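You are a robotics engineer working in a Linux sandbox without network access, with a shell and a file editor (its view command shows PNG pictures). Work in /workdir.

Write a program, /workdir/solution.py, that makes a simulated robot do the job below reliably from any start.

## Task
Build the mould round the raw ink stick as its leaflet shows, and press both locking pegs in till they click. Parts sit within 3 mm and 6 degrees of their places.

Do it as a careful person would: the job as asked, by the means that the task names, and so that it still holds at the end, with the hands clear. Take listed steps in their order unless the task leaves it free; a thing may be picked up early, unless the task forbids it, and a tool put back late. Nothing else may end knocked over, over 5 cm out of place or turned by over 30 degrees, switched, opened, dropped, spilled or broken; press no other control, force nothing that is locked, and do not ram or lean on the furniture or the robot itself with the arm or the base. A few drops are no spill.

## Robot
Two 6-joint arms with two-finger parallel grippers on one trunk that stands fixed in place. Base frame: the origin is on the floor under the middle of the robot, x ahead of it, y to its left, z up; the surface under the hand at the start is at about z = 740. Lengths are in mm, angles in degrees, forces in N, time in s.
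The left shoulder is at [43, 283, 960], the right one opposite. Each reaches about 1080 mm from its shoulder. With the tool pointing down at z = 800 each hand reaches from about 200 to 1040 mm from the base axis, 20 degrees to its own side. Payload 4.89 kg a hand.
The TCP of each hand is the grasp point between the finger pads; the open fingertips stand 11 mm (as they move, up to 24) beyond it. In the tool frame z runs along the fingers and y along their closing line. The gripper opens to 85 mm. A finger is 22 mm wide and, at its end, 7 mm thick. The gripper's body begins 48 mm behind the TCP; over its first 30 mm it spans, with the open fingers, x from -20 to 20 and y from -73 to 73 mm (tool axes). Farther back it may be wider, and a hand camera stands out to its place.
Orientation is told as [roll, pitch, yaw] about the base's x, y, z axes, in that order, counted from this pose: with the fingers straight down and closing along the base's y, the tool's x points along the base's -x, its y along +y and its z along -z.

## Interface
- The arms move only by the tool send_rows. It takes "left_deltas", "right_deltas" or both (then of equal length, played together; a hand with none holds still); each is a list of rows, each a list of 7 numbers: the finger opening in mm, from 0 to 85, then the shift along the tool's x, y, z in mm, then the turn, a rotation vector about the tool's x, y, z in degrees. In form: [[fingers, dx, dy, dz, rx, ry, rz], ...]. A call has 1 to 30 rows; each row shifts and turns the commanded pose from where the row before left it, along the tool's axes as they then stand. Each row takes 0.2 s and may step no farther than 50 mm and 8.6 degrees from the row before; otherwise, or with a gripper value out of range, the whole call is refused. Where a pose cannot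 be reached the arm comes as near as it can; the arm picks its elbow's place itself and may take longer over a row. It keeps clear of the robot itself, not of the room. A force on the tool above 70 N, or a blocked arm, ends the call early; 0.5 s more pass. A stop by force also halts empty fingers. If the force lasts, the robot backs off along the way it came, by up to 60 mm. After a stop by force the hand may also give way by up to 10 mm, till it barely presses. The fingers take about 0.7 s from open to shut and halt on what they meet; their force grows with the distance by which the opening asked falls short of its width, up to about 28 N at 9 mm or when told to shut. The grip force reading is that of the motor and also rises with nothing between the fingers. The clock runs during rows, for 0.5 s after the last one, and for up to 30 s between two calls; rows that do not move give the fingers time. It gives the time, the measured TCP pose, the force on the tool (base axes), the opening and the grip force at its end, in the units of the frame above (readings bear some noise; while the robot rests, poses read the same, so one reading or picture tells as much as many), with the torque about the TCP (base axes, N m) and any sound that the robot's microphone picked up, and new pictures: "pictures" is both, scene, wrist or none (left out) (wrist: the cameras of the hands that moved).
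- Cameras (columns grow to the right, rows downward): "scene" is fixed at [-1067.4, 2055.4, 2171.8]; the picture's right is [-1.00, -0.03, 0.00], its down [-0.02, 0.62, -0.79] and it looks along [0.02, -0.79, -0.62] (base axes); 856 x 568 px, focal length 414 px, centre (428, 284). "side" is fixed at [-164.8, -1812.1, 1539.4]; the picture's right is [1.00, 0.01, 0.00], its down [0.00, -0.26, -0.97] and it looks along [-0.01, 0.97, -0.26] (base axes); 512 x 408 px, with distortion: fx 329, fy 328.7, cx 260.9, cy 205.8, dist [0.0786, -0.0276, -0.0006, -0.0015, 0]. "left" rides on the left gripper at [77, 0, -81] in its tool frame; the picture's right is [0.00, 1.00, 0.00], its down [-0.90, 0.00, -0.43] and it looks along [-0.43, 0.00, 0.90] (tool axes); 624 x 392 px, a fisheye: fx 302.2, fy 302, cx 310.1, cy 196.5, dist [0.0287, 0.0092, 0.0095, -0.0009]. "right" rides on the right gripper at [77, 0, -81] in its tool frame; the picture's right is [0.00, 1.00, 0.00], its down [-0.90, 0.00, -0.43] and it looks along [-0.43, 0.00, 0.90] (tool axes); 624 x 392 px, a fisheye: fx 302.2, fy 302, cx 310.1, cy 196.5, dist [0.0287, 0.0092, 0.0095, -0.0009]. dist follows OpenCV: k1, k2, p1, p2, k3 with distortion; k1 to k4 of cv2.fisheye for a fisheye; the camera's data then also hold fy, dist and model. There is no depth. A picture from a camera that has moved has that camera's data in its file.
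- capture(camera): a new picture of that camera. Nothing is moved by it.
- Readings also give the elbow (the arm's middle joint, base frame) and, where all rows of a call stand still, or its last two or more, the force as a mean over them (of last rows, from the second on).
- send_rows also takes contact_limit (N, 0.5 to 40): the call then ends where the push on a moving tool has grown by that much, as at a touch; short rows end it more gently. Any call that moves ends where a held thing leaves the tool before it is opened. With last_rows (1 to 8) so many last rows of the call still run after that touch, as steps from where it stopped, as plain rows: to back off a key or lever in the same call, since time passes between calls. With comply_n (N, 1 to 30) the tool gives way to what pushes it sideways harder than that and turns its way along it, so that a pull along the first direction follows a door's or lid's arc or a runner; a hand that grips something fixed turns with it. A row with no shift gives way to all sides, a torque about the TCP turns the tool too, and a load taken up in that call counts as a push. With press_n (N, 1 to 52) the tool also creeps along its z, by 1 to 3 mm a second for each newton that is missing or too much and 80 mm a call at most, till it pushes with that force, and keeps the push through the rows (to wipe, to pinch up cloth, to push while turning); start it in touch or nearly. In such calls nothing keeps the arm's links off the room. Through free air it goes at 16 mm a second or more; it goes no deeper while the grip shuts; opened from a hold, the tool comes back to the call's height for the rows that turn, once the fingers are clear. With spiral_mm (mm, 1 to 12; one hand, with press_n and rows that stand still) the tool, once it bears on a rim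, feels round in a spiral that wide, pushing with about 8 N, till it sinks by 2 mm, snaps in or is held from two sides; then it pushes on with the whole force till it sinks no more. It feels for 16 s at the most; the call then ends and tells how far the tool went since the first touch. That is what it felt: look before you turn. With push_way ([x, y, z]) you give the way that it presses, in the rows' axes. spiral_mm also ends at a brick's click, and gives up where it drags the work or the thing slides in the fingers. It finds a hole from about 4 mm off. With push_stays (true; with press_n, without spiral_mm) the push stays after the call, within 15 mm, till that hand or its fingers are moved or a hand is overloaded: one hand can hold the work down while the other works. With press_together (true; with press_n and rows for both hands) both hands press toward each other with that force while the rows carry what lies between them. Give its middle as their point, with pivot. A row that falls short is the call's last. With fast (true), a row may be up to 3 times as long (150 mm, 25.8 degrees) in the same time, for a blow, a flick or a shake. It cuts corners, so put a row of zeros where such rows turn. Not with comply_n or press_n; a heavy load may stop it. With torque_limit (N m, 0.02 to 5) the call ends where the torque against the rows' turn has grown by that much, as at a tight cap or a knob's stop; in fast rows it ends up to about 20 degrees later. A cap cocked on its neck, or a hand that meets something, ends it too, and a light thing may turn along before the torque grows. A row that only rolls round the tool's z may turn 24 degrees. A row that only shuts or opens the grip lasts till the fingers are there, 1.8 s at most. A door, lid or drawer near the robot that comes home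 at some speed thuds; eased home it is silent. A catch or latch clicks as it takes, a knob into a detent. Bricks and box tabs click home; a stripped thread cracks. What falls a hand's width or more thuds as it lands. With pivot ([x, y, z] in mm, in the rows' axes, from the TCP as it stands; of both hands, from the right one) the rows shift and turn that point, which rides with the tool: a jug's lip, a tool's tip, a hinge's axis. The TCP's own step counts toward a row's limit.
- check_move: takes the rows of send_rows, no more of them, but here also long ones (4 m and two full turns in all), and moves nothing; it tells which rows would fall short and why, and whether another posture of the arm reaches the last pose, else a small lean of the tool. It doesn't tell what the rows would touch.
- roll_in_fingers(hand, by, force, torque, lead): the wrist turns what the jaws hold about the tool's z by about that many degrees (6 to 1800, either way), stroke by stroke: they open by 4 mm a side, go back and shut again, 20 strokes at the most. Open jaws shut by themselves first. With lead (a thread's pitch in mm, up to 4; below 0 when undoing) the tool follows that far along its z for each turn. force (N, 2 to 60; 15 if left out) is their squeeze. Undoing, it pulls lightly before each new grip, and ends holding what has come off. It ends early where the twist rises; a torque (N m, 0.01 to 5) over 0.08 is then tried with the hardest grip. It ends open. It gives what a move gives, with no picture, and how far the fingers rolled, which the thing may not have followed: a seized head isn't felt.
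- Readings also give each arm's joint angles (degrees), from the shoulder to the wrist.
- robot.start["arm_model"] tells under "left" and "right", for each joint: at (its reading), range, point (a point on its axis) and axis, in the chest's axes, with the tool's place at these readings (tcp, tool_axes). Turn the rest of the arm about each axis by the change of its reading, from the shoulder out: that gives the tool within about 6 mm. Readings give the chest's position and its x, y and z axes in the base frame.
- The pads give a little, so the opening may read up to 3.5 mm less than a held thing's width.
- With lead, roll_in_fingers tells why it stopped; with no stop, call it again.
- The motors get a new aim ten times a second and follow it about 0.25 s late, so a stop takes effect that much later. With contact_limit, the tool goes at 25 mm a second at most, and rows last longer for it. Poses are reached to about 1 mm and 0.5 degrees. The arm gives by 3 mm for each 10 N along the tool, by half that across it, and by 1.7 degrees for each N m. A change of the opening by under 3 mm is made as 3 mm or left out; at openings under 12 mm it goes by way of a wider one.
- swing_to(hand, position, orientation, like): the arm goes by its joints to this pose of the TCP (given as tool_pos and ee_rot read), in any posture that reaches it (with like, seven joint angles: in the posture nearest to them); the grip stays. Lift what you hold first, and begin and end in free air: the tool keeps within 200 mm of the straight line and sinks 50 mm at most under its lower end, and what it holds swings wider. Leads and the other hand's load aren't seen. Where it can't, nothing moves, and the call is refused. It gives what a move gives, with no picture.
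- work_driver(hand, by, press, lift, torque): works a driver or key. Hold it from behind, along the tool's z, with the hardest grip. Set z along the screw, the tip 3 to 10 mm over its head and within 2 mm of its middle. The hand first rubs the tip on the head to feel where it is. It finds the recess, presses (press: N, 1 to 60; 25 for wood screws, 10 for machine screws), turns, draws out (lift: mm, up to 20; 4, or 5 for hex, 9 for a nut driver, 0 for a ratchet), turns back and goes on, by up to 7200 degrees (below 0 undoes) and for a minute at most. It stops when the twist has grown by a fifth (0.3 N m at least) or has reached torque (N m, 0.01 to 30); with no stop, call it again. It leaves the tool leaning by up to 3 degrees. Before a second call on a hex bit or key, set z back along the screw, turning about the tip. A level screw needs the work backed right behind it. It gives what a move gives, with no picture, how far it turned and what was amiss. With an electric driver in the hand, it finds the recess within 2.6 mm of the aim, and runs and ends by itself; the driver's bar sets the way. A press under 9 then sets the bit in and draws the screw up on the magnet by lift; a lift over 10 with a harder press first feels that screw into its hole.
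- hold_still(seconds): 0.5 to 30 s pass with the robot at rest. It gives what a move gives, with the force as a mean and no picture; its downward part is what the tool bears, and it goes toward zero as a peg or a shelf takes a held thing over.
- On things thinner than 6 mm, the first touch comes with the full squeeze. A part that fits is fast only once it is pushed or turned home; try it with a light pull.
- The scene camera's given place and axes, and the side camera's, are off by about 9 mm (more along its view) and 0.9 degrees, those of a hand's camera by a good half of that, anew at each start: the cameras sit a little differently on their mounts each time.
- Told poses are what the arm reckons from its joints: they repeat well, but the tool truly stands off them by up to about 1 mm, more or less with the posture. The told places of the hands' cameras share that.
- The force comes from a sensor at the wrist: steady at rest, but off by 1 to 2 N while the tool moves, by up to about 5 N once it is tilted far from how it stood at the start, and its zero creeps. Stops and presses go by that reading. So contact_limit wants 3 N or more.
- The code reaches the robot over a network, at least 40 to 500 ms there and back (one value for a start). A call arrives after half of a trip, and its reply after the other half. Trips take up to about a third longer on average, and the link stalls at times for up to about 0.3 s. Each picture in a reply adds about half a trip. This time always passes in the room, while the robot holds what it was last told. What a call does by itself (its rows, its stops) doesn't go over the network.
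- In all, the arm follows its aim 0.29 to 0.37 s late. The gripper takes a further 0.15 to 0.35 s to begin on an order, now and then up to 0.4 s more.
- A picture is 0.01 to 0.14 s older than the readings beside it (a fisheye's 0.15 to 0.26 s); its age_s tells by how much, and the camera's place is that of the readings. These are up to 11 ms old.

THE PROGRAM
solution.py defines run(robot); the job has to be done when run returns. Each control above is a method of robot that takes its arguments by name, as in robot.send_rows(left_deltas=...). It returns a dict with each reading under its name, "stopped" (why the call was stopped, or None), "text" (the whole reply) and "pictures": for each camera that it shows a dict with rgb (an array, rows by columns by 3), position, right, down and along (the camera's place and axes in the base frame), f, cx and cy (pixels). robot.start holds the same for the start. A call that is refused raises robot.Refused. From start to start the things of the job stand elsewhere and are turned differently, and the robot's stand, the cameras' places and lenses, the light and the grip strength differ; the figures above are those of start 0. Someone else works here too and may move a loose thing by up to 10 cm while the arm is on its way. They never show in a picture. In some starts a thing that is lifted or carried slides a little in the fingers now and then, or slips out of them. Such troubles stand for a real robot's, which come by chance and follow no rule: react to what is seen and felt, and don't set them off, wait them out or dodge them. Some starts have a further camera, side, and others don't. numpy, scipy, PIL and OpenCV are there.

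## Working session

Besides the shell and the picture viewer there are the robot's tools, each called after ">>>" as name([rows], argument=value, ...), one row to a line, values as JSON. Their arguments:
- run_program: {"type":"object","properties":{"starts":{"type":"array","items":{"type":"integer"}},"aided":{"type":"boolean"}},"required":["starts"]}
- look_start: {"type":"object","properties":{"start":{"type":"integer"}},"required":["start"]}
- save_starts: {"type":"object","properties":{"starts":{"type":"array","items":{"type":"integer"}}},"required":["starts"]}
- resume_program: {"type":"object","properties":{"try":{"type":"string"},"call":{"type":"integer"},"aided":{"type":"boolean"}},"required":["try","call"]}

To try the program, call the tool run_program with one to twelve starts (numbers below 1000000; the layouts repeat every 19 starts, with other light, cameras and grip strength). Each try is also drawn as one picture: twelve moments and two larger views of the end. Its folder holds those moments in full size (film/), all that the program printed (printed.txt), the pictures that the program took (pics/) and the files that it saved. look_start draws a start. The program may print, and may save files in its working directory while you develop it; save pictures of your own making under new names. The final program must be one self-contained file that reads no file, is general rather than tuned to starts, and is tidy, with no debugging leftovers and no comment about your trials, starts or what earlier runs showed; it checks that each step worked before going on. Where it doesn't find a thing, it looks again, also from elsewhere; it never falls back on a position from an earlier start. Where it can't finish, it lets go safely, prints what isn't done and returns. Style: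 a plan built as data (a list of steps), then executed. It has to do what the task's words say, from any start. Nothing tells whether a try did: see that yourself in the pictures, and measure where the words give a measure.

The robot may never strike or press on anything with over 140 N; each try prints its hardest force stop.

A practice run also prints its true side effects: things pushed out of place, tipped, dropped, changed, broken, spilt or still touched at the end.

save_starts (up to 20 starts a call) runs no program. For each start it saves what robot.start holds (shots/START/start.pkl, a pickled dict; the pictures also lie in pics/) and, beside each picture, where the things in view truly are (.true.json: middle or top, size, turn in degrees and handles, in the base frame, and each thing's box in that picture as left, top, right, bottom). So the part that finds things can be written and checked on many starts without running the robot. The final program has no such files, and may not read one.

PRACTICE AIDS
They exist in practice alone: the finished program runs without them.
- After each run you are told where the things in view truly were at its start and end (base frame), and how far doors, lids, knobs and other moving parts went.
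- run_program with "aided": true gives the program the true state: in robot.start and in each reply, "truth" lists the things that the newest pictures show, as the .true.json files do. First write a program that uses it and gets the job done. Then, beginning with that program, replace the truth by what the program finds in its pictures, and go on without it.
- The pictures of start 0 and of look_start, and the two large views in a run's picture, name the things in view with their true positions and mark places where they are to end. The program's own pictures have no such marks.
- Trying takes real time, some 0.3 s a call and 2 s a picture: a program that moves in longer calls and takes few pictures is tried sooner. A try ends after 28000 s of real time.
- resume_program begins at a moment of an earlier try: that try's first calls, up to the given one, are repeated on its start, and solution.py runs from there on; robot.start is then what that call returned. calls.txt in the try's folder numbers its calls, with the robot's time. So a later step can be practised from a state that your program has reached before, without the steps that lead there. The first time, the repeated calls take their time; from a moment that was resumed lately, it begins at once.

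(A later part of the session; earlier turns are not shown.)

View /workdir/view/v.png

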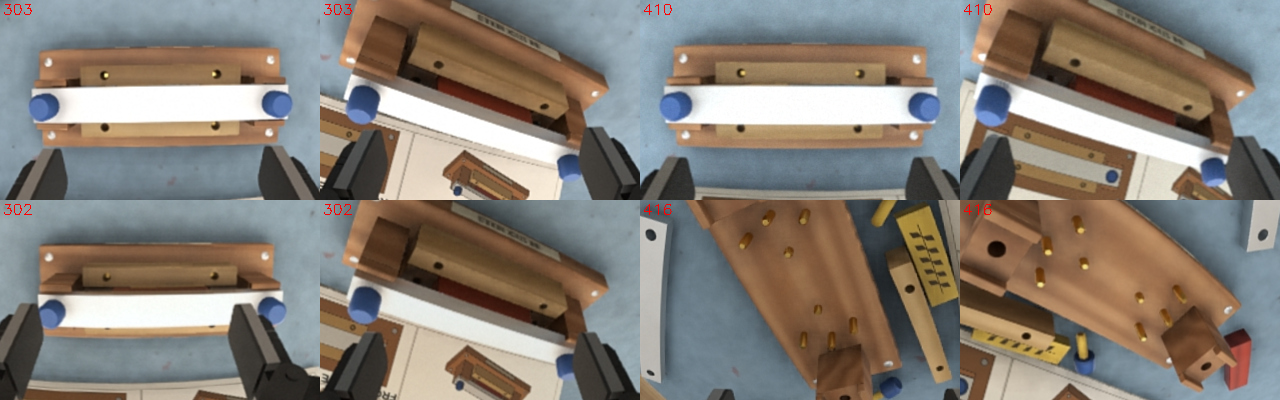

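```bash
cd /workdir && wc -l src/*.py && cat build.sh && ls runs | tail -5 && cat src/1_geometry.py
```

```text
  350 src/1_geometry.py
  470 src/2_vision.py
  170 src/3_arm.py
  643 src/4_task.py
 1633 total
#!/bin/bash
# build.sh [final | drop_rate [max_drops]]
cd /workdir
cat src/[0-9]_*.py > solution.py
if [ "$1" != final ]; then sed -e "s/@SAB@/${1:-0}/" -e "s/@MAXD@/${2:-8}/" dev/hooks.py >> solution.py; fi
python3 -c "import solution" && rm -rf __pycache__ && wc -l solution.py
025_start303
025_start400
025_start403
025_start410
025_start416
"""Builds the ink stick mould in the order of its leaflet and locks it with the two pegs.

Each hand camera is first calibrated on the mould's base. Every part is then found by its colour,
measured by fitting its edges, measured again in the fingers, and lowered into its seat by touch.
Lengths are in mm, angles in degrees. A pose is a 4 x 4 matrix. A hand's frame has its origin at
the TCP, z from the fingers to the wrist, y along the closing line and the camera towards -x.
"""
import itertools
from contextlib import suppress
from dataclasses import dataclass
from functools import lru_cache

import cv2
import numpy as np
from numpy.linalg import inv, norm
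from scipy.ndimage import maximum_filter1d
from scipy.optimize import least_squares
from scipy.spatial import ConvexHull
from scipy.spatial.transform import Rotation

TABLE = 740.0


class Setback(Exception):
    """A move or a check failed; the step may be tried again."""


class Impasse(Setback):
    """A setback that trying again is not likely to mend."""


def best(choices):
    """Of (merit, choice) pairs, the choice with the most merit; None if there is none."""
    return max(choices, key=lambda pair: pair[0], default=(0, None))[1]


# ---------------------------------------------------------------- geometry

def frame(position=(0, 0, 0), rpy=(0, 0, 0)):
    pose = np.eye(4)
    pose[:3, :3] = Rotation.from_euler("xyz", rpy, degrees=True).as_matrix()
    pose[:3, 3] = position
    return pose


def angles(pose):
    """Roll, pitch and yaw of a pose."""
    m = pose[:3, :3]
    return np.degrees([np.arctan2(m[2, 1], m[2, 2]), np.arctan2(-m[2, 0], np.hypot(m[2, 1], m[2, 2])),
                       np.arctan2(m[1, 0], m[0, 0])])


def spelled(pose):
    """A pose as six numbers: position, roll, pitch and yaw."""
    return np.r_[pose[:3, 3], angles(pose)]


def posed(numbers):
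    return frame(numbers[:3], numbers[3:])


def turn_of(pose):
    return Rotation.from_matrix(pose[:3, :3]).as_rotvec(degrees=True)


def apply(pose, points):
    return np.asarray(points, float) @ pose[:3, :3].T + pose[:3, 3]


def raised(pose, height):
    return frame((0, 0, height)) @ pose


def apart(a, b):
    return norm(a[:3, 3] - b[:3, 3])


def moved(pose, shift):
    return frame(shift) @ pose


def askew(a, b):
    return norm(turn_of(a @ inv(b)))


def tilt(pose):
    return np.degrees(np.arccos(np.clip(pose[2, 2], -1, 1)))


def box(size, centre=(0, 0, 0)):
    return np.array(list(itertools.product((-0.5, 0.5), repeat=3))) * size + centre


def rounded_box(size, radius):
    arc = [(np.cos(a), np.sin(a), 0) for a in np.radians((0, 30, 60))]
    ways = [np.roll(way, axis) for way in arc for axis in range(3)]
    return np.vstack([box(np.array(size) - 2 * radius * (1 - way)) for way in ways])


def turned_solid(profile):
    """Corners of a body of revolution about x, from its (x, radius) pairs."""
    around = np.radians(np.arange(0, 360, 15))
    return np.array([(x, r * np.cos(a), r * np.sin(a)) for x, r in profile for a in around])


def box_skin(size, centre, pitch):
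    """Points that cover the faces of a box."""
    axes = [np.linspace(-0.5, 0.5, max(2, int(np.ceil(s / pitch)) + 1)) for s in size]
    grid = np.stack(np.meshgrid(*axes), -1).reshape(-1, 3)
    return grid[np.abs(grid).max(1) > 0.499] * size + centre


class Shape:
    """Convex solids and flat circles, with points along their edges to be sought in pictures."""

    def __init__(self, solids, circles=(), pitch=2.5):
        self.corners = np.vstack(solids)
        self.radius = norm(self.corners, axis=1).max()
        self.planes, rows = [], []
        for corners in solids:
            hull = ConvexHull(corners)
            self.planes.append(np.unique(hull.equations.round(5), axis=0))
            normals = hull.equations[:, :3]
            for face, neighbours in enumerate(hull.neighbors):
                for opposite, other in enumerate(neighbours):
                    if other > face and normals[face] @ normals[other] < 0.9999:
                        a, b = corners[np.delete(hull.simplices[face], opposite)]
                        count = max(1, round(norm(b - a) / pitch))
                        rows += [np.r_[a + (b - a) * (i + 0.5) / count, (b - a) / norm(b - a),
                                       normals[face], normals[other]] for i in range(count)]
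        for x, y, z, radius in circles:
            up = np.sign(z) or 1.0
            for a in np.linspace(0, 2 * np.pi, 16, endpoint=False):
                c, s = np.cos(a), np.sin(a)
                rows.append([x + radius * c, y + radius * s, z, -s, c, 0, 0, 0, up, 0, 0, up])
        self.points, self.tangents, self.normals_a, self.normals_b = np.split(np.array(rows), 4, axis=1)
        agree = (self.normals_a * self.normals_b).sum(1)
        self.sharp = (agree < 0.3) | (agree > 0.9999)

    def distance(self, points):
        """How far points lie outside the shape at least (all in the shape's frame)."""
        return np.min([(points @ planes[:, :3].T + planes[:, 3]).max(1) for planes in self.planes], axis=0)

    def hides(self, points, eye):
        """Which points the shape hides from the eye (all in the shape's frame)."""
        way = eye - points
        way /= norm(way, axis=1, keepdims=True)
        hidden = np.zeros(len(points), bool)
        for planes in self.planes:
            slope = way @ planes[:, :3].T + 1e-9
            crossing = -(points @ planes[:, :3].T + planes[:, 3]) / slope
            enter = np.where(slope < 0, crossing, 0).max(1).clip(0)
            leave = np.where(slope > 0, crossing, np.inf).min(1)
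            hidden |= leave > enter + 1.5
        return hidden

    def outline(self, eye):
        """Indices of the edge points that show as edges from the eye (in the shape's frame)."""
        way = eye - self.points
        way /= norm(way, axis=1, keepdims=True)
        a, b = (way * self.normals_a).sum(1), (way * self.normals_b).sum(1)
        front, back = np.maximum(a, b), np.minimum(a, b)
        index = np.nonzero(np.where(self.sharp, front > 0.15, (front > 0) & (back <= 0)))[0]
        return index[~self.hides(self.points[index], eye)]


# ---------------------------------------------------------------- the things

@dataclass(eq=False)
class Kind:
    """A sort of thing. Its frame lies in its middle, with x along it and z up."""
    name: str
    size: tuple
    colour: str
    shape: Shape
    count: int = 1
    bite: float = 9.0    # how far the fingertips reach down its sides
    turns: tuple = (0, 180)    # turns about z that leave it the same
    rolls: tuple = (0, 180)    # turns about x that leave it the same
    bulk: tuple = (0, 0, 0)    # the middle of its thickest part
    faintness: float = 1.03    # how much worse its edges show in its seat than in the open

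    @property
    def symmetries(self):
        return [frame(rpy=(roll, 0, turn)) for roll in self.rolls for turn in self.turns]

    def half_height(self, attitude):
        return np.abs(attitude[2, :3]) @ self.size / 2


def drilled(name, size, colour, holes, radius, **more):
    circles = [(x, 0, side * size[2] / 2, radius) for x in holes for side in (-1, 1)]
    return Kind(name, size, colour, Shape([box(size)], circles), **more)


SIDES = (-1, 1)
POST_AT, POST_TOP, LIP_TOP, PLATE = 83.0, 43.0, 50.0, (223.4, 89.3, 20.0)

# The base's frame lies in the middle of the plate's upper face.
BASE = Kind("base", PLATE, "copper", Shape(
    [box(PLATE, (0, 0, -10))]
    + [box((25.7, 37.3, POST_TOP), (s * POST_AT, 0, POST_TOP / 2)) for s in SIDES]
    + [box((25.7, 4.85, 7), (s * POST_AT, t * 16.25, 46.4)) for s in SIDES for t in SIDES],
    [(s * POST_AT, 0, POST_TOP, 4.2) for s in SIDES]
    + [(s * 102, t * 33.95, 1.0, 3.8) for s in SIDES for t in SIDES], pitch=3.5))
DIE = Kind("carved die", (80, 24, 12), "yellow", Shape([box((79.8, 23.9, 12))]), rolls=(0,))
END = drilled("end block", (24, 24, 28), "brown", (0,), 3.35, count=2, turns=(0, 90, 180, 270), faintness=1.15)
CHEEK = drilled("side cheek", (130, 16, 28), "pale", (-45, 45), 3.25, count=2, bite=12.0)
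INK = Kind("ink stick", (77, 22, 12), "black", Shape([rounded_box((76.8, 21.6, 12), 2.3)]), bite=6.5, faintness=1.35)
RED = Kind("pressing block", (80, 24, 18), "red", Shape([rounded_box((79.9, 23.8, 18), 1.5)]), bite=11.0)
YOKE = drilled("yoke", (192, 26, 12), "white", (-POST_AT, POST_AT), 4.5)
HOLDER = drilled("peg holder", (100, 44, 32), "pale", (-26, 26), 4.4)
PEG = Kind("locking peg", (44, 19, 19), "blue", Shape(
    [turned_solid([(-22, 7), (-19, 9.5), (-5, 9.5), (-4, 8.5)]),
     turned_solid([(-4, 3.8), (20, 3.8), (22, 2.3)])], pitch=1.5),
    count=2, turns=(0,), rolls=tuple(range(0, 360, 15)), bulk=(-12, 0, 0))
# Things that are only kept clear of. The leaflet's frame lies in the middle of its foot.
PINS = Kind("pins", PLATE, "yellow", Shape(
    [box((5, 5, 16.4), (s * u, v, 8.2)) for s in SIDES for u, v in ((52.8, 0), (45, 20.7), (45, -20.7))]))
LEAFLET = Kind("leaflet", (420, 12, 0), "white", Shape(
    [np.array([(s * 216, y, z) for s in SIDES for y, z in ((10, 0), (-190, 275), (-290, 0))])], pitch=50), count=3)
LOOSE_KINDS = (HOLDER, DIE, END, CHEEK, INK, RED, YOKE, PEG)
# The ways in which a thing can rest: upright, upside down, on its sides and on its ends.
ATTITUDES = [frame(rpy=rpy) for rpy in ((0, 0, 0), (180, 0, 0), (90, 0, 0), (-90, 0, 0), (0, 90, 0), (0, -90, 0))]


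@dataclass(eq=False)
class Thing:
    kind: Kind
    pose: np.ndarray
    score: float = 1.0

    def distance(self, points):
        return self.kind.shape.distance(apply(inv(self.pose), points))

    @property
    def top(self):
        return apply(self.pose, self.kind.shape.corners)[:, 2].max()

    def is_at(self, other):
        return self.kind is other.kind and apart(self.pose, other.pose) < 8

    def gap(self, other):
        """The room between two things; below 0 if they run into each other."""
        return min(a.distance(apply(b.pose, np.vstack([b.kind.shape.points, b.kind.shape.points / 2]))).min()
                   for a, b in ((self, other), (other, self)))


def clearance(things, points, enough=40.0, floor=TABLE):
    """The least distance from the points to the table and the things, up to what is enough."""
    room = min(enough, points[:, 2].min() - floor)
    for thing in things:
        near = norm(points - thing.pose[:3, 3], axis=1) < thing.kind.shape.radius + enough
        if near.any():
            room = min(room, thing.distance(points[near]).min())
    return room


# ---------------------------------------------------------------- the gripper

OPEN, SHUT = 85.0, 0.0
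STEEPEST = 70.0    # how far the hand may lean


def leaning_cost(hand):
    return (tilt(hand) / 25) ** 3


def tip_length(opening):
    """How far the fingertips stand beyond the TCP; they swing on links of 57.5 mm."""
    return np.sqrt(57.5 ** 2 - (opening / 2 - 5.7) ** 2) - 33.4


def finger_boxes(opening):
    """(size, centre) of boxes round the pads, knuckles and links, in the hand's frame."""
    half, tip = opening / 2, -tip_length(opening)
    spans = [(22, half, half + 7.5, tip, tip + 38), (22, half + 4, half + 14.5, tip + 5, tip + 38),
             (33, half + 4, half + 16, tip + 33, tip + 45), (30, half + 1, half + 31, tip + 40, tip + 58),
             (40, min(half, 8), max(half + 31, 60), tip + 52, 55)]
    return [((width, outer - inner, top - foot), (0, side * (inner + outer) / 2, (foot + top) / 2))
            for width, inner, outer, foot, top in spans for side in SIDES]


@lru_cache(maxsize=64)
def gripper_skin(opening):
    """Points that cover the fingers, the gripper's body and the camera, in the hand's frame."""
    body = [((42, 140, 30), (0, 0, 63)), ((78, 130, 30), (0, 0, 93)), ((84, 84, 100), (0, 0, 158)),
            ((64, 70, 56), (-74, 0, 92))]
    return np.vstack([box_skin(size, centre, 5) for size, centre in finger_boxes(opening)]
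                     + [box_skin(size, centre, 12) for size, centre in body])


@dataclass(eq=False)
class Grasp:
    pose: np.ndarray    # of the hand, in the thing's frame
    width: float
    cost: float
    moves: float    # how often a part taken like this has to be laid down before it can go to its seat
    rests: tuple = ()    # the attitudes in which it can be laid down


def side_grasps(kind, size, core, middle=(0, 0, 0)):
    """Grasps across a part's size, straight and slanting, with what they cost in firmness.

    The pads have to lie on the core, a box round middle.
    """
    pad = box_skin((20, 0, 36), (0, 0, 19), 2)
    ways = [side * axis for axis in np.eye(3) for side in SIDES]
    for y, z in itertools.permutations(ways, 2):
        width = np.abs(y) @ size
        if y @ z or width > OPEN - 5:
            continue
        face = np.eye(4)
        face[:3, :3], face[:3, 3] = np.column_stack([np.cross(y, z), y, z]), middle * (y == 0)
        length, _, height = np.abs(face[:3, :3].T) @ core
        seats = kind is not PEG and any(askew(turn, face) < 1 for turn in kind.symmetries)
        shifts = {side * s for s in (0, 4, 7, 12, *range(16, 97, 8)) if s <= max(7, length / 2 - 4) for side in SIDES}
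        for shift, bite, slant in itertools.product(shifts, {4.5, 6.5, 9, 12, kind.bite}, (0, -25, 25, -45, 45)):
            tips = frame((shift, 0, height / 2 - bite), (0, slant, 0))
            area = 4.0 * (np.abs(apply(tips, pad)[:, ::2]) <= (length / 2, height / 2)).all(1).sum()
            if area >= min(85, 0.9 * length * height):
                direct = seats and slant == 0 and bite <= kind.bite and abs(shift) <= max(4, min(length / 2 - 12, 56))
                cost = 3 * (kind.bite - bite) + abs(shift) / 4 if direct else max(0, 300 - area) / 12 + abs(shift) / 12
                yield Grasp(face @ tips @ frame((0, 0, tip_length(width))), width, cost + 10 * (width > 70),
                            0 if direct else np.inf)


@lru_cache(maxsize=None)
def grasps(kind):
    """All ways to take a part, and for each attitude how often it has to be laid down on the way to its seat."""
    if kind is PEG:
        head = frame((-12.5, 0, 0), (0, 45, 180)) @ frame((-3.5, 0, tip_length(19) - 3.5))
        found = [*(Grasp(attitude @ head, 19, 0, 0) for attitude in ATTITUDES[:4]),
                 *side_grasps(kind, kind.size, (14, 5, 5), kind.bulk),
                 *side_grasps(kind, (OPEN, 7.6, 7.6), (12, 5, 5), (12, 0, 0))]
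    else:
        found = list(side_grasps(kind, kind.size, kind.size))
    attitudes = range(4 if kind is PEG else 6)
    for grasp in found:
        skin = apply(grasp.pose, gripper_skin(grasp.width))
        grasp.rests = [k for k in attitudes if tilt(ATTITUDES[k] @ grasp.pose) < STEEPEST
                       and (skin @ ATTITUDES[k][2, :3]).min() > 1.5 - kind.half_height(ATTITUDES[k])]
    for _ in range(3):
        to_go = {k: min((grasp.moves for grasp in found if k in grasp.rests), default=np.inf) for k in attitudes}
        for grasp in found:
            grasp.moves = min([grasp.moves] + [1 + to_go[k] for k in grasp.rests])
    for grasp in found:
        grasp.cost += min((leaning_cost(ATTITUDES[k] @ grasp.pose) for k in grasp.rests if to_go[k] < grasp.moves),
                          default=0)
    return found, to_go
```

```bash
cd /workdir && cat src/2_vision.py
```

```text
# ---------------------------------------------------------------- vision

# Colours as log(R/G), log(G/B) and log brightness, relative to the table: lit from above, then shaded.
COLOURS = {
    "table": [(0.0, 0.0, 0.0), (0.03, 0.02, -0.35), (0.03, 0.0, -0.75), (0.13, 0.14, -0.05),
              (0.13, 0.14, -0.35)],
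    "white": [(0.13, 0.09, 0.35)],
    "paper": [(0.13, 0.09, 0.35), (0.13, 0.12, 0.05), (0.13, 0.14, -0.35)],
    "black": [(0.16, 0.11, -0.8), (0.16, 0.11, -1.3)],
    "pale": [(0.29, 0.38, 0.12), (0.35, 0.45, -0.55)],
    "copper": [(0.43, 0.40, -0.13), (0.48, 0.44, -0.75)],
    "brown": [(0.40, 0.31, -0.46), (0.42, 0.33, -1.15)],
    "yellow": [(0.28, 0.71, 0.0), (0.30, 0.85, -0.7)],
    "red": [(0.78, 0.19, -0.3), (0.88, 0.14, -1.1)],
    "blue": [(-0.12, -0.26, -0.3), (-0.14, -0.30, -0.8)],
}
COLOUR_SCALE = np.array([1.0, 1.0, 0.35])
GRID, GRID_CORNER = 2.0, (420, -540)


def table_grid(height, half_width=-GRID_CORNER[1]):
    x, y = np.meshgrid(np.arange(GRID_CORNER[0], 1000, GRID), np.arange(-half_width, half_width, GRID), indexing="ij")
    return np.dstack([x, y, np.full(x.shape, height)])


def sample(image, pixels, mode=cv2.INTER_LINEAR):
    """The image's values at a two-dimensional array of pixel places; 0 outside."""
    return cv2.remap(image, pixels.astype(np.float32), None, mode)


class View:
    """A picture of a hand camera, with the hand's pose and the camera's pose on the hand, its mount."""

    def __init__(self, picture, hand, opening, mount):
        self.hand, self.opening = hand, opening
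        self.focal = np.array([picture["f"], picture["fy"]], float)
        self.centre = np.array([picture["cx"], picture["cy"]], float)
        self.lens = np.array(picture["dist"], float)
        self.image = cv2.GaussianBlur(picture["rgb"].astype(np.float32), (0, 0), 0.6) + 4
        self.remount(mount)
        self.image *= 150 / self.table_colour()
        logs = np.log(cv2.GaussianBlur(self.image, (0, 0), 0.6) / 150)
        red, green, blue = np.moveaxis(logs, 2, 0)
        tone = np.dstack([red - green, green - blue, logs.mean(2)]) * COLOUR_SCALE
        shades = [(name, i, shade) for name, row in COLOURS.items() for i, shade in enumerate(row)]
        misfit = np.array([((tone - shade * COLOUR_SCALE) ** 2).sum(2) for _, _, shade in shades], np.float32)
        like = np.exp((misfit.min(0) - misfit) / 0.006)
        self.lit = {name: like[k].astype(np.float16) for k, (name, i, _) in enumerate(shades) if i == 0}
        self.any_shade = {name: like[[n == name for n, _, _ in shades]].max(0).astype(np.float16)
                          for name in COLOURS}

    def remount(self, mount):
        self.camera = self.hand @ mount
        self.eye = self.camera[:3, 3]
        height, width = self.image.shape[:2]
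        covered = np.ones((height, width), np.uint8)
        covered[3:-3, 3:-3] = 0
        for size, centre in finger_boxes(self.opening):
            pixels = self.project(apply(self.hand, box_skin(size, centre, 10)))
            cv2.fillConvexPoly(covered, cv2.convexHull(pixels.round().astype(np.int32)), 1)
        self.clear = 1 - cv2.dilate(covered, np.ones((5, 5), np.uint8))

    def table_colour(self):
        pixels = self.project(table_grid(TABLE, 380)[15::2, ::2]).reshape(-1, 2)
        pixels = np.unique(pixels[self.shows(pixels)].round().astype(int), axis=0)
        colours = self.image[pixels[:, 1], pixels[:, 0]] if len(pixels) > 300 else self.image[self.clear > 0]
        blueness = np.log(colours[:, 2] / colours[:, 0])
        bluish = colours[np.abs(blueness - np.percentile(blueness, 88)) < 0.07]
        return np.median(bluish[bluish.sum(1) >= np.median(bluish.sum(1))], axis=0)

    def pixels(self, points):
        """Pixel places of points given in the camera's frame."""
        radius = np.hypot(points[..., 0], points[..., 1]) + 1e-9
        angle = np.arctan2(radius, points[..., 2])
        bent = angle * np.polyval([*self.lens[::-1], 1], np.minimum(angle, 1.5) ** 2)
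        return points[..., :2] * (bent / radius)[..., None] * self.focal + self.centre

    def project(self, points):
        return self.pixels(apply(inv(self.camera), points))

    def shows(self, pixels):
        height, width = self.clear.shape
        columns, rows = np.moveaxis(pixels.round().astype(int), -1, 0)
        return self.clear[rows.clip(0, height - 1), columns.clip(0, width - 1)] > 0

    def likeness(self, colour, pixels, lit=False):
        """How like the colour the picture is at these places, from 0 to 1; 0 where it is covered."""
        layer = (self.lit if lit else self.any_shade)[colour].astype(np.float32) * self.clear
        return sample(layer, pixels.reshape(-1, *pixels.shape[-2:])).reshape(pixels.shape[:-1])

    def unhidden(self, points, others):
        seen = np.ones(len(points), bool)
        for other in others:
            back = inv(other.pose)
            seen &= ~other.kind.shape.hides(apply(back, points), apply(back, self.eye))
        return seen

    def edges(self, shape, pose, others):
        """The shape's edge points in sight, their pixels, the edges' normals there, and their share."""
        index = shape.outline(apply(inv(pose), self.eye))
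        total = max(1, len(index))
        points = apply(pose, shape.points[index])
        index = index[self.shows(self.project(points)) & self.unhidden(points, others)]
        points = shape.points[index]
        pixels = self.project(apply(pose, points))
        along = self.project(apply(pose, points + 0.1 * shape.tangents[index])) - pixels
        normals = along[:, ::-1] * (1, -1) / (norm(along, axis=1, keepdims=True) + 1e-9)
        return points, pixels, normals, len(index) / total

    def nearest_edges(self, pixels, normals, reach):
        """Offset along each normal to the strongest edge within reach, and that edge's strength."""
        if not len(pixels):
            return np.zeros(0), np.zeros(0)
        half = int(np.ceil(2 * reach)) + 3
        steps = np.arange(-half, half + 1) / 2
        lines = pixels[:, None] + steps[:, None] * normals[:, None]
        along = (normals[:, ::-1] * (1, -1))[:, None]
        profile = sum(sample(self.image, lines + side * along, cv2.INTER_CUBIC) for side in (-1, 0, 1)) / 3
        slope = norm(profile[:, 2:] - profile[:, :-2], axis=2)
        before, here, after, steps = slope[:, :-2], slope[:, 1:-1], slope[:, 2:], steps[2:-2]
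        merit = here * np.exp(-0.5 * (steps / reach) ** 2) * (here >= np.maximum(before, after))
        rows, best = np.arange(len(pixels)), merit.argmax(1)
        a, b, c = before[rows, best], here[rows, best], after[rows, best]
        offset = steps[best] + np.clip(0.25 * (a - c) / (a - 2 * b + c - 1e-6), -0.25, 0.25)
        return offset, b * (merit.max(1) > 0)

    def scale(self, pose):
        """Pixels for each mm at a pose."""
        return self.focal[0] / norm(pose[:3, 3] - self.eye)


def fit_edges(views, shape, poses_at, start, spread, reaches, others=(), begin=None):
    """Adjusts the unknowns till the shape's edges lie on those of the pictures.

    poses_at(unknowns) gives the shape's pose in each camera's frame; spread tells how far each
    unknown may be expected to lie from start; reaches are the widths of the searches in mm.
    """
    unknowns, spread = np.array(start if begin is None else begin, float), np.array(spread, float)
    for reach in reaches:
        matches = []
        for view, pose in zip(views, poses_at(unknowns)):
            pose = view.camera @ pose
            width = max(1.5, reach * view.scale(pose))
            points, pixels, normals, _ = view.edges(shape, pose, others)
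            offset, strength = view.nearest_edges(pixels, normals, width)
            matches.append((points, pixels + offset[:, None] * normals, normals,
                            np.clip(strength / 30, 0, 1) * (strength > 6), np.full(len(points), width / 3)))
        trust, tolerance = (np.concatenate([match[k] for match in matches]) for k in (3, 4))

        def misses(values):
            return np.concatenate([((view.pixels(apply(pose, points)) - found) * normals).sum(1)
                                   for view, pose, (points, found, normals, _, _)
                                   in zip(views, poses_at(values), matches)])

        miss = misses(unknowns)
        slopes = np.column_stack([(misses(unknowns + 0.01 * step) - miss) / 0.01
                                  for step in np.eye(len(unknowns))])
        change = np.zeros(len(unknowns))
        for slack in (3, 2, 1, 1):
            weight = trust / (1 + ((miss + slopes @ change) / (slack * tolerance)) ** 2)
            change = -np.linalg.solve(slopes.T * weight @ slopes + np.diag(spread ** -2),
                                      slopes.T * weight @ miss + (unknowns - start) / spread ** 2)
        unknowns += change
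    return unknowns


def fit_pose(views, kind, guess, spread, reaches, others=(), axes=np.eye(3)):
    """The pose near the guess that fits best; spread is along and about the given axes."""
    pivot = np.eye(4)
    pivot[:3, :3], pivot[:3, 3] = axes, guess[:3, 3]
    rest, backs = inv(pivot) @ guess, [inv(view.camera) for view in views]

    def pose_at(values):
        return pivot @ frame(values[:3], values[3:]) @ rest

    return pose_at(fit_edges(views, kind.shape, lambda values: [back @ pose_at(values) for back in backs],
                             np.zeros(6), spread, reaches, others))


def face_marks(kind, attitude):
    """Points on and just outside a thing's upper face, and the colours of the former.

    They are given from its middle, for the thing resting in this attitude, with its height.
    """
    size = np.abs(attitude[:3, :3]) @ kind.size
    if kind is PEG and size[2] < 30:
        inside = [(x, y) for x in (-17, -12, -7) for y in (-5, 0, 5)] + [(x, 0) for x in range(0, 20, 3)]
        outside = [(x, y) for x in (-17, -9) for y in (-15, 15)] + [(-27, 0), (2, 8), (2, -8)]
        colours, top = ["blue"] * 9 + ["yellow"] * 7, 2.0
    else:
        skin = box_skin((size[0] + 9, size[1] + 9, 0), (0, 0, 0), 7)[:, :2]
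        outside = np.unique(skin[(np.abs(skin) > size[:2] / 2 + 4).any(1)], axis=0)
        inside = list(itertools.product(*(np.linspace(2.5 - s / 2, s / 2 - 2.5, int(np.clip(s / 8, 4, 12)))
                                          for s in size[:2])))
        colours, top = [kind.colour] * len(inside), 0.0 if kind is BASE else size[2] / 2
    inside, outside = (np.c_[points, np.full(len(points), top)] for points in (inside, outside))
    return inside, outside, np.array(colours), size[2] if kind is BASE else size[2] / 2


def agreement(view, kind, pose, others=()):
    """How well the picture bears out a pose: the shares of edges found, of colour, and in sight."""
    _, pixels, normals, in_sight = view.edges(kind.shape, pose, others)
    if len(pixels) < 12:
        return 0.0, 0.0, 0.0
    offset, strength = view.nearest_edges(pixels, normals, max(2.0, 1.2 * view.scale(pose)))
    found = np.mean((np.abs(offset) < max(0.9, 0.6 * view.scale(pose))) & (strength > 8))
    points, colours = surface_marks(kind, apply(inv(pose), view.eye))
    points = apply(pose, points)
    pixels = view.project(points)
    seen = view.shows(pixels) & view.unhidden(points, others)
    like = np.zeros(len(points))
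    for colour in set(colours):
        like[colours == colour] = view.likeness(colour, pixels[colours == colour])
    return found, like[seen].mean() if seen.any() else 0.0, in_sight


def surface_marks(kind, eye):
    """Points on the faces that are turned to the eye (in the thing's frame), and their colours."""
    if kind is PEG:
        across = np.r_[0, eye[1:]] / (norm(eye[1:]) + 1e-9)
        along = np.r_[np.linspace(-18, -6, 7), np.linspace(4, 19, 7)]
        points = np.outer(along, (1, 0, 0)) + np.outer(np.where(along < 0, 9.5, 3.8), across)
        return points, np.where(along < 0, "blue", "yellow")
    size = np.array(kind.size, float)
    centre = np.array([0, 0, -size[2] / 2 * (kind is BASE)])
    facing = np.abs(eye - centre) / norm(eye - centre) * size.prod() / size
    faces = []
    for axis in np.nonzero(facing > 0.5 * facing.max())[0]:
        normal = np.eye(3)[axis] * np.sign((eye - centre)[axis])
        faces.append(box_skin((size - 5) * (normal == 0), centre + normal * size / 2, 6))
    points = np.vstack(faces)
    return points, np.full(len(points), kind.colour)


def spot(view, kind, floor=TABLE, others=(), attitude=np.eye(4)):
    """The patches of a thing's colour and outline in the picture, as roughly placed things."""
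    inside, outside, colours, height = face_marks(kind, attitude)
    grid = table_grid(floor + height + inside[0, 2])
    pixels = view.project(grid)
    margin = int(max(kind.size) / 2 / GRID) + 12
    layers = {colour: np.pad(view.likeness(colour, pixels, lit=kind is not PEG), margin)
              for colour in set(colours)}
    body = cv2.blur(sum(layers.values()), (5, 5))[margin:-margin, margin:-margin]
    cells = np.argwhere(body > 0.4)
    cells = cells[view.unhidden(grid[cells[:, 0], cells[:, 1]], others)]
    if len(cells) > 4000:
        cells = cells[(cells % 2 == 0).all(1)]
    if not len(cells):
        return []

    def cover(colour, marks, yaw):
        offsets = (apply(frame(rpy=(0, 0, yaw)), marks)[:, :2] / GRID).round().astype(int)
        spots = cells[:, None] + margin + offsets
        return layers[colour][spots[..., 0], spots[..., 1]].mean(1)

    yaws = range(0, 360 if kind is PEG else 180, 4 if kind.size[0] > 90 else 9)
    scores = np.array([np.mean([cover(colour, inside[colours == colour], yaw) for colour in layers], axis=0)
                       - cover(kind.colour, outside, yaw) for yaw in yaws])
    places = grid[cells[:, 0], cells[:, 1]] - (0, 0, inside[0, 2])
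    best, things = scores.max(0), []
    while best.max() > 0.35 and len(things) < kind.count + 3:
        k = best.argmax()
        things.append(Thing(kind, frame(places[k], (0, 0, yaws[scores[:, k].argmax()])) @ attitude, best[k]))
        best[things[-1].distance(places) < 3] = 0
    return things


def spot_leaflets(views, base):
    """The leaflets behind the base, each known by its foot: a long line with paper behind and table before it."""
    grid, foot = table_grid(TABLE, 1000), 0
    for view in views:
        pixels = view.project(grid)
        paper, table = view.likeness("paper", pixels), view.likeness("table", pixels)
        foot = np.maximum(foot, paper * np.roll(table * (1 - paper), 5, axis=0))
    foot[grid[..., 0] < base[0, 3] + PLATE[1] / 2] = 0
    yaws, scores, half = range(80, 101), [], int(LEAFLET.size[0] / 2 / GRID)
    for yaw in yaws:
        rise = round(half / np.tan(np.radians(yaw)))
        line = cv2.line(np.zeros((41, 2 * half + 1), np.float32), (0, 20 - rise), (2 * half, 20 + rise), 1)
        scores.append(cv2.filter2D(foot, -1, line / line.sum(), borderType=cv2.BORDER_CONSTANT))
    scores, leaflets = np.array(scores), []
    while scores.max() > 0.6:
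        turn, row, column = np.unravel_index(scores.argmax(), scores.shape)
        leaflets.append(Thing(LEAFLET, frame(grid[row, column], (0, 0, yaws[turn])), scores.max()))
        scores[:, max(0, row - 25):, max(0, column - 2 * half):column + 2 * half] = 0
    return leaflets


ON_TABLE = (5, 5, 0.3, 0.1, 0.1, 6)


def measure(view, kind, guess, others=(), spread=ON_TABLE, reaches=(4, 3, 2, 1, 0.5, 0.5)):
    """The thing near the guess, scored by how well the picture bears it out."""
    pose = fit_pose([view], kind, guess, spread, reaches, others)
    found, colour, in_sight = agreement(view, kind, pose, others)
    return Thing(kind, pose, found * min(1.0, colour / 0.6) * min(1.0, in_sight / 0.6))


def detect(view, kind, floor=TABLE, others=(), attitude=np.eye(4)):
    return [measure(view, kind, rough.pose, others) for rough in spot(view, kind, floor, others, attitude)]


def distinct(things):
    """The best scored things that do not run into each other."""
    kept = []
    for thing in sorted(things, key=lambda thing: -thing.score):
        if all(thing.gap(other) > -3 for other in kept):
            kept.append(thing)
    return kept


def slide_onto_edges(view, kind, guess, shifts, others=()):
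    """Of the poses guess @ shift, the one whose edges lie on the most contrast."""
    points, _, normals, _ = view.edges(kind.shape, guess, others)
    if not len(points):
        return guess
    soft = cv2.GaussianBlur(view.image, (0, 0), 1.2)
    poses = inv(view.camera) @ guess @ np.array(shifts)
    pixels = view.pixels(points @ poses[:, :3, :3].transpose(0, 2, 1) + poses[:, None, :3, 3])
    contrast = norm(sample(soft, pixels + 1.5 * normals) - sample(soft, pixels - 1.5 * normals), axis=2)
    return guess @ shifts[(np.minimum(contrast, 40) * view.shows(pixels)).sum(1).argmax()]


def sight_base(view):
    """The base as a camera sees it whose mount is not known yet."""
    shifts = [frame((u, v, z), (0, 0, yaw)) for u, v, z, yaw
              in itertools.product(range(-40, 41, 4), range(-12, 13, 3), (-12, 0, 12), range(-6, 7, 2))]
    found = [Thing(BASE, np.eye(4), 0)]
    for base in spot(view, BASE)[:2]:
        for _ in range(2):
            base = measure(view, BASE, slide_onto_edges(view, BASE, base.pose, shifts), spread=(10, 10, 15, 1, 1, 4))
            found.append(base)
    return max(found, key=lambda thing: thing.score)


def calibrate(views, sightings):
    """The correction of the camera's mount and the base's pose that fit all views of the base at once."""
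    first = sightings[0]
    sightings = [min((pose, pose @ frame(rpy=(0, 0, 180))), key=lambda pose: askew(pose, first))
                 for pose in sightings]
    corners = [apply(inv(view.camera) @ pose, BASE.shape.corners) for view, pose in zip(views, sightings)]
    backs = [inv(view.camera) for view in views]
    start = np.r_[np.zeros(6), first[:2, 3], TABLE + PLATE[2], 0, 0, angles(first)[2]]
    spread = np.array((8, 8, 12, 1, 1, 1, 15, 15, 0.5, 0.1, 0.1, 4))

    def poses_at(values):
        return [inv(posed(values[:6])) @ back @ posed(values[6:]) for back in backs]

    def misses(values):
        return np.concatenate([(values - start) / spread] + [
            (apply(pose, BASE.shape.corners) - seen).ravel() / 3 for pose, seen in zip(poses_at(values), corners)])

    rough = least_squares(misses, start, loss="cauchy").x
    values = fit_edges(views, BASE.shape, poses_at, start, spread, (3, 2, 1, 0.5, 0.5), begin=rough)
    return posed(values[:6]), posed(values[6:])


def colour_volume(views, colour, cells, others):
    """For each cell of a grid in space, how well the views agree that it has this colour."""
    likes, seen = [], []
    for view in views:
        layer = view.any_shade[colour].astype(np.float32)
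        for other in others:
            if other.kind.colour == colour:
                outline = view.project(apply(other.pose, other.kind.shape.points)).round().astype(np.int32)
                cv2.fillConvexPoly(layer, cv2.convexHull(outline), 0.4)
        pixels = view.project(cells)
        seen.append(view.shows(pixels))
        likes.append(sample(layer, pixels.reshape(-1, *pixels.shape[-2:])).reshape(cells.shape[:-1]) * seen[-1])
    likes, seen = np.array(likes), np.array(seen)
    likely = np.sort(likes, axis=0)[-2] > 0.3
    points, likes, seen = cells[likely], likes[:, likely], seen[:, likely]
    seen &= [view.unhidden(points, others) for view in views]
    free = np.all([other.distance(points) > 0 for other in others], axis=0)
    volume = np.zeros(cells.shape[:-1], np.float32)
    volume[likely] = free * ((likes * seen).sum(0) / np.maximum(seen.sum(0), 2)) ** 2
    return volume


def fill_volume(views, kind, centre, others, pitch=3.0, reach=150, count=600):
    """Poses of a thing that fill the cells of its colour around centre, the best first."""
    corner = np.r_[centre[:2] - reach, TABLE - pitch]
    cells = corner + pitch * np.moveaxis(np.indices(np.r_[2 * reach, 2 * reach, 110] // int(pitch)), 0, -1)
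    if kind is PEG:
        marks = [("blue", box_skin((10, 10, 10), (-12, 0, 0), 5), 0.6),
                 ("yellow", np.outer(range(0, 20, 3), (1, 0, 0)), 0.4),
                 ("blue", box_skin((26, 28, 28), (-13, 0, 0), 9), -0.5)]
    else:
        marks = [(kind.colour, box_skin(np.subtract(kind.size, 5), 0, 9), 1.0),
                 (kind.colour, box_skin(np.add(kind.size, 8), 0, 12), -0.7)]
    volumes = {colour: np.pad(colour_volume(views, colour, cells[1:-1, 1:-1, 1:-1], others), 1)
               for colour in {mark[0] for mark in marks}}
    weights = cv2.blur(volumes[kind.colour], (4, 4)).ravel().astype(float) ** 4
    if weights.max() < 0.005:
        return []

    def merit(places, turns):
        total = 0
        for colour, points, weight in marks:
            spots = points @ turns.as_matrix().transpose(0, 2, 1) + places[:, None]
            index = ((spots - corner) / pitch).round().astype(int).clip(0, np.subtract(cells.shape[:3], 1))
            total += weight * volumes[colour][index[..., 0], index[..., 1], index[..., 2]].mean(1)
        return total

    dice = np.random.default_rng(0)
    places = cells.reshape(-1, 3)[dice.choice(len(weights), count, p=weights / weights.sum())]
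    turns = Rotation.from_euler("xyz", dice.normal(size=(count, 3)) * (300, 20, 300), degrees=True)
    merits = merit(places, turns)
    for stride in np.geomspace(1, 0.1, 80):
        shift = turns.apply(dice.normal(size=(count, 3)) * np.add(kind.size, 30) / 9 * stride)
        twist = dice.normal(size=(count, 3)) * np.array([1, 25 / kind.size[0], 25 / kind.size[0]]) * 0.7 * stride
        trial = merit(places + shift, turns * Rotation.from_rotvec(twist))
        better = (trial > merits)[:, None]
        places, turns = places + shift * better, turns * Rotation.from_rotvec(twist * better)
        merits = np.maximum(merits, trial)
    return [frame(places[k], turns[k].as_euler("xyz", degrees=True)) for k in np.argsort(-merits) if merits[k] > 0.15]


def levelled(pose):
    """The pose turned the least so that one of its axes stands upright."""
    up = pose[:3, np.abs(pose[2, :3]).argmax()]
    turn = Rotation.align_vectors([(0, 0, np.sign(up[2]))], [up])[0]
    return frame(pose[:3, 3], turn.as_euler("xyz", degrees=True)) @ moved(pose, -pose[:3, 3])


def measure_freely(views, kind, guess, others, reaches=(4, 2, 1), spread=(6, 6, 6, 12, 12, 12)):
    """The thing near the guess, in any attitude, scored by how well all the views bear it out."""
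    pose = fit_pose(views, kind, guess, spread, reaches, others)
    found, colour, in_sight = np.array([agreement(view, kind, pose, others) for view in views]).T
    score = (found * np.minimum(1, colour / 0.6)) @ in_sight / max(in_sight.sum(), 0.4 * len(views))
    solid = kind.shape.points[kind.shape.points[:, 0] < -4] if kind is PEG else kind.shape.points
    depth = -clearance(others, apply(pose, solid))
    return Thing(kind, pose, score - 0.1 * max(0, depth - 1.5))


def is_turned_over(views, die, others):
    """Whether the die's carving is on the face that its pose takes for the plain one."""
    evidence = 0.0
    for view in views:
        way = apply(inv(die.pose), view.eye)
        facing = way[2] / norm(way)
        points = apply(die.pose, box_skin((36, 14, 0), (0, 0, 6 * np.sign(facing)), 1))
        pixels = view.project(points)
        seen = view.shows(pixels) & view.unhidden(points, others)
        if abs(facing) > 0.25 and seen.mean() > 0.3:
            brightness = sample(view.image, pixels[None, seen])[0].sum(1)
            evidence += facing * min(brightness.std() / brightness.mean() - 0.055, 0.055)
    return evidence < 0


def locate(views, kind, centre, others, seats):
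    """The thing of this kind near centre, in a seat or however it has fallen; its score tells how surely."""
    others = [other for other in others if norm(other.pose[:2, 3] - centre[:2]) < 200 + other.kind.shape.radius]
    roughs = []
    for pose in fill_volume(views, kind, centre, others):
        if len(roughs) < 4 and all(apart(pose, other) > 5 or abs(pose[:3, 0] @ other[:3, 0]) < 0.98 for other in roughs):
            roughs.append(pose)
    turns = [frame(rpy=(roll, pitch, 0)) for roll in ((0,) if kind is PEG else (0, 45, 90, 135))
             for pitch in ((0, 90) if kind is END else (0,))]
    guesses = seats + [guess for pose in roughs for turn in turns for guess in (pose @ turn, levelled(pose @ turn))]
    found = sorted((measure_freely(views, kind, guess, others) for guess in guesses), key=lambda thing: -thing.score)
    found = [measure_freely(views, kind, thing.pose, others, (2, 1, 0.5, 0.5)) for thing in found[:4]]
    for seat in seats:
        found.append(measure_freely(views, kind, seat, others, (1.5, 0.8, 0.5), (0.3, 0.3, 0.3, 0.2, 0.2, 0.3)))
        found[-1].score *= kind.faintness
    thing = max(found, key=lambda thing: thing.score, default=Thing(kind, np.eye(4), 0))
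    if kind is DIE and is_turned_over(views, thing, others):
        thing.pose = thing.pose @ ATTITUDES[1]
    return thing
```

```bash
cd /workdir && cat src/3_arm.py
```

```text
# ---------------------------------------------------------------- the arms

TO_TOOL = np.array([-1.0, 1.0, -1.0])
READING_NOISE = np.diag([0.4] * 3 + [0.14] * 3) ** 2    # how far the hand rests from the commanded pose


def between(start, goal, step, turn):
    """Evenly spaced waypoints after start, up to goal."""
    count = np.ceil(max(norm(goal[:3] - start[:3]) / step, norm(goal[3:] - start[3:]) / turn, 1))
    return list(np.linspace(start, goal, int(count) + 1)[1:])


class Chain:
    """The joints of an arm, to tell which poses it reaches and how easily."""

    def __init__(self, model, chest, home):
        moving = norm(model["axis"], axis=1) > 0.5
        self.points = np.array(model["point"])[moving] + chest
        self.axes = np.array(model["axis"])[moving]
        self.room = (np.array(model["range"]) - np.array(model["at"])[:, None])[moving]
        self.home = home

    def forward(self, turns):
        """The hand's pose, and the joints' points and axes, after these turns from the home posture."""
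        pose, points, axes = np.eye(4), [], []
        for point, axis, turn in zip(self.points, self.axes, turns):
            points.append(apply(pose, point))
            axes.append(pose[:3, :3] @ axis)
            joint = np.eye(4)
            joint[:3, :3] = cv2.Rodrigues(axis * turn)[0]
            joint[:3, 3] = point - joint[:3, :3] @ point
            pose = pose @ joint
        return pose @ posed(self.home), np.array(points), np.array(axes)

    def reach(self, pose):
        """Degrees left to the nearest joint limit at a pose (below 0 if out of reach), and the wrist's joints."""
        turns, waypoint = np.zeros(len(self.axes)), self.waypoint(pose)
        for goal in between(self.home, waypoint, 150, 35) + [waypoint] * 5:
            goal = posed(goal)
            pose, points, axes = self.forward(turns)
            miss = np.r_[goal[:3, 3] - pose[:3, 3], 200 * np.radians(turn_of(goal @ inv(pose)))]
            slopes = np.hstack([np.cross(axes, pose[:3, 3] - points), 200 * axes])
            turns += np.linalg.solve(slopes @ slopes.T + 100 * np.eye(len(turns)), slopes @ miss)
        turns = np.degrees(turns)
        wrist_bend = np.degrees(np.arccos(min(1, abs(axes[-1] @ axes[-3]))))
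        play = min((turns - self.room[:, 0]).min(), (self.room[:, 1] - turns).min(), wrist_bend - 15)
        return play if norm(miss) < 1 else -1, np.vstack([points[-3:-1], points[-1] + 100 * pose[:3, 2]])

    def waypoint(self, pose):
        """The waypoint of a pose, its yaw wound the way that the wrist can turn."""
        numbers = spelled(pose)
        bearing = np.degrees(np.arctan2(*(pose[:3, 3] - self.points[0])[1::-1]))
        numbers[5] = (numbers[5] - bearing + 180) % 360 + bearing - 180
        return numbers


class Arm:
    """An arm with its camera. Rows add up on the commanded pose; aim is the estimate of that pose."""

    def __init__(self, robot, side):
        self.robot, self.side, self.reply, self.heard = robot, side, robot.start, ""
        self.sign = 1 if side == "left" else -1
        self.aim, self.doubt, self.asked = self.reading(), READING_NOISE.copy(), OPEN
        self.chain = Chain(robot.start["arm_model"][side], robot.start["chest position"], self.reading())
        camera = robot.start["pictures"][side]
        axes = Rotation.from_matrix(np.column_stack([camera["right"], camera["down"], camera["along"]]))
        self.mount = inv(self.pose) @ frame(camera["position"], axes.as_euler("xyz", degrees=True))
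        self.base = None    # the base's pose as this arm reckons it
        self.held = None    # the thing in the fingers, with its pose in the hand's frame
        self.span = 0.0    # the opening with which it was taken

    def reading(self):
        return np.r_[self.reply[f"{self.side}_tool_pos"], self.reply[f"{self.side}_ee_rot"]].astype(float)

    @property
    def pose(self):
        return posed(self.reading())

    @property
    def opening(self):
        return self.reply[f"{self.side}_opening"]

    @property
    def load(self):
        """The held thing in the base frame."""
        return Thing(self.held.kind, self.pose @ self.held.pose)

    @property
    def has_lost_hold(self):
        return self.held is not None and self.opening < self.span - 4

    def waypoint(self, pose):
        """The waypoint of a pose, with the yaw nearest to the present one."""
        numbers = spelled(pose)
        numbers[5] += 360 * round((self.aim[5] - numbers[5]) / 360)
        return numbers

    def send(self, waypoints, **options):
        """Sends one row for each waypoint; returns why the arm stopped early, or None."""
        self.heard = ""
        for first in range(0, len(waypoints), 30):
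            path = [self.aim] + waypoints[first:first + 30]
            steps = [inv(posed(a)) @ posed(b) for a, b in zip(path, path[1:])]
            rows = [[self.asked, *(step[:3, 3] * TO_TOOL), *(turn_of(step) * TO_TOOL)] for step in steps]
            self.reply = self.robot.send_rows(**{f"{self.side}_deltas": np.round(rows, 4).tolist()},
                                              pictures="none", **options)
            self.heard += self.reply["text"]
            self.aim = path[-1]
            if self.reply["stopped"]:
                self.aim = self.chain.waypoint(self.pose)
                self.doubt = READING_NOISE + np.diag([0, 0, 25, 0, 0, 0])
            if self.has_lost_hold:
                raise Setback(f"the {self.held.kind.name} slipped from the fingers")
            if self.reply["stopped"]:
                return self.reply["stopped"]
            lever = np.eye(6)
            lever[:3, 3:] = np.cross(np.radians(path[-1][:3] - path[0][:3]), np.eye(3))
            self.doubt = lever @ self.doubt @ lever.T + READING_NOISE * np.diag([0.1] * 3 + [0.005] * 3)
        return None

    def follow(self, waypoints, step=35.0):
        """Moves through waypoints in free air, comes to rest, and corrects the aim by the reading."""
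        path = [self.aim]
        for waypoint in waypoints:
            path += between(path[-1], waypoint, step, 8)
        stop = self.send(path[1:] + path[-1:] * 4)
        if stop:
            raise Setback(f"the {self.side} arm stopped: {stop}")
        aim = posed(self.aim)
        miss = np.r_[self.pose[:3, 3] - aim[:3, 3], turn_of(self.pose @ inv(aim))]
        if miss @ inv(self.doubt + READING_NOISE) @ miss > 150:
            self.aim, self.doubt = self.chain.waypoint(self.pose), 25 * READING_NOISE
            raise Setback(f"the {self.side} arm fell short")
        gain = self.doubt @ inv(self.doubt + READING_NOISE)
        self.doubt = self.doubt - gain @ self.doubt
        shift, turn = np.split(gain @ miss, 2)
        self.aim = self.waypoint(frame(aim[:3, 3] + shift, turn) @ frame(rpy=self.aim[3:]))

    def move(self, *poses, step=35.0):
        self.follow([self.waypoint(pose) for pose in poses for _ in range(2)][:-1], step)

    def lift(self, height, step=8.0):
        self.move(raised(posed(self.aim), height), step=step)

    def approach(self, pose):
        """Comes down onto a pose, and again if the joints' dead band has left the hand aside."""
        order = pose
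        for _ in range(3):
            self.move(raised(order, 12), order, step=8)
            miss = spelled(inv(pose) @ self.pose)
            if norm(miss[:2]) < 0.5 and abs(miss[5]) < 0.25:
                break
            order = order @ inv(posed(0.7 * miss))

    def feel(self, shifts, limit, step=1.0):
        """Moves slowly through places given from the present one; tells whether it met something."""
        path = [self.aim]
        for shift in shifts:
            path += between(path[-1], self.aim + np.r_[shift, 0, 0, 0], step, 8)
        return self.send(path[1:], contact_limit=limit) is not None

    def grip(self, opening):
        self.asked = float(opening)
        self.send([self.aim] * 4)

    def look(self):
        picture = self.robot.capture(camera=self.side)["pictures"][self.side]
        return View(picture, self.pose, self.opening, self.mount)
```

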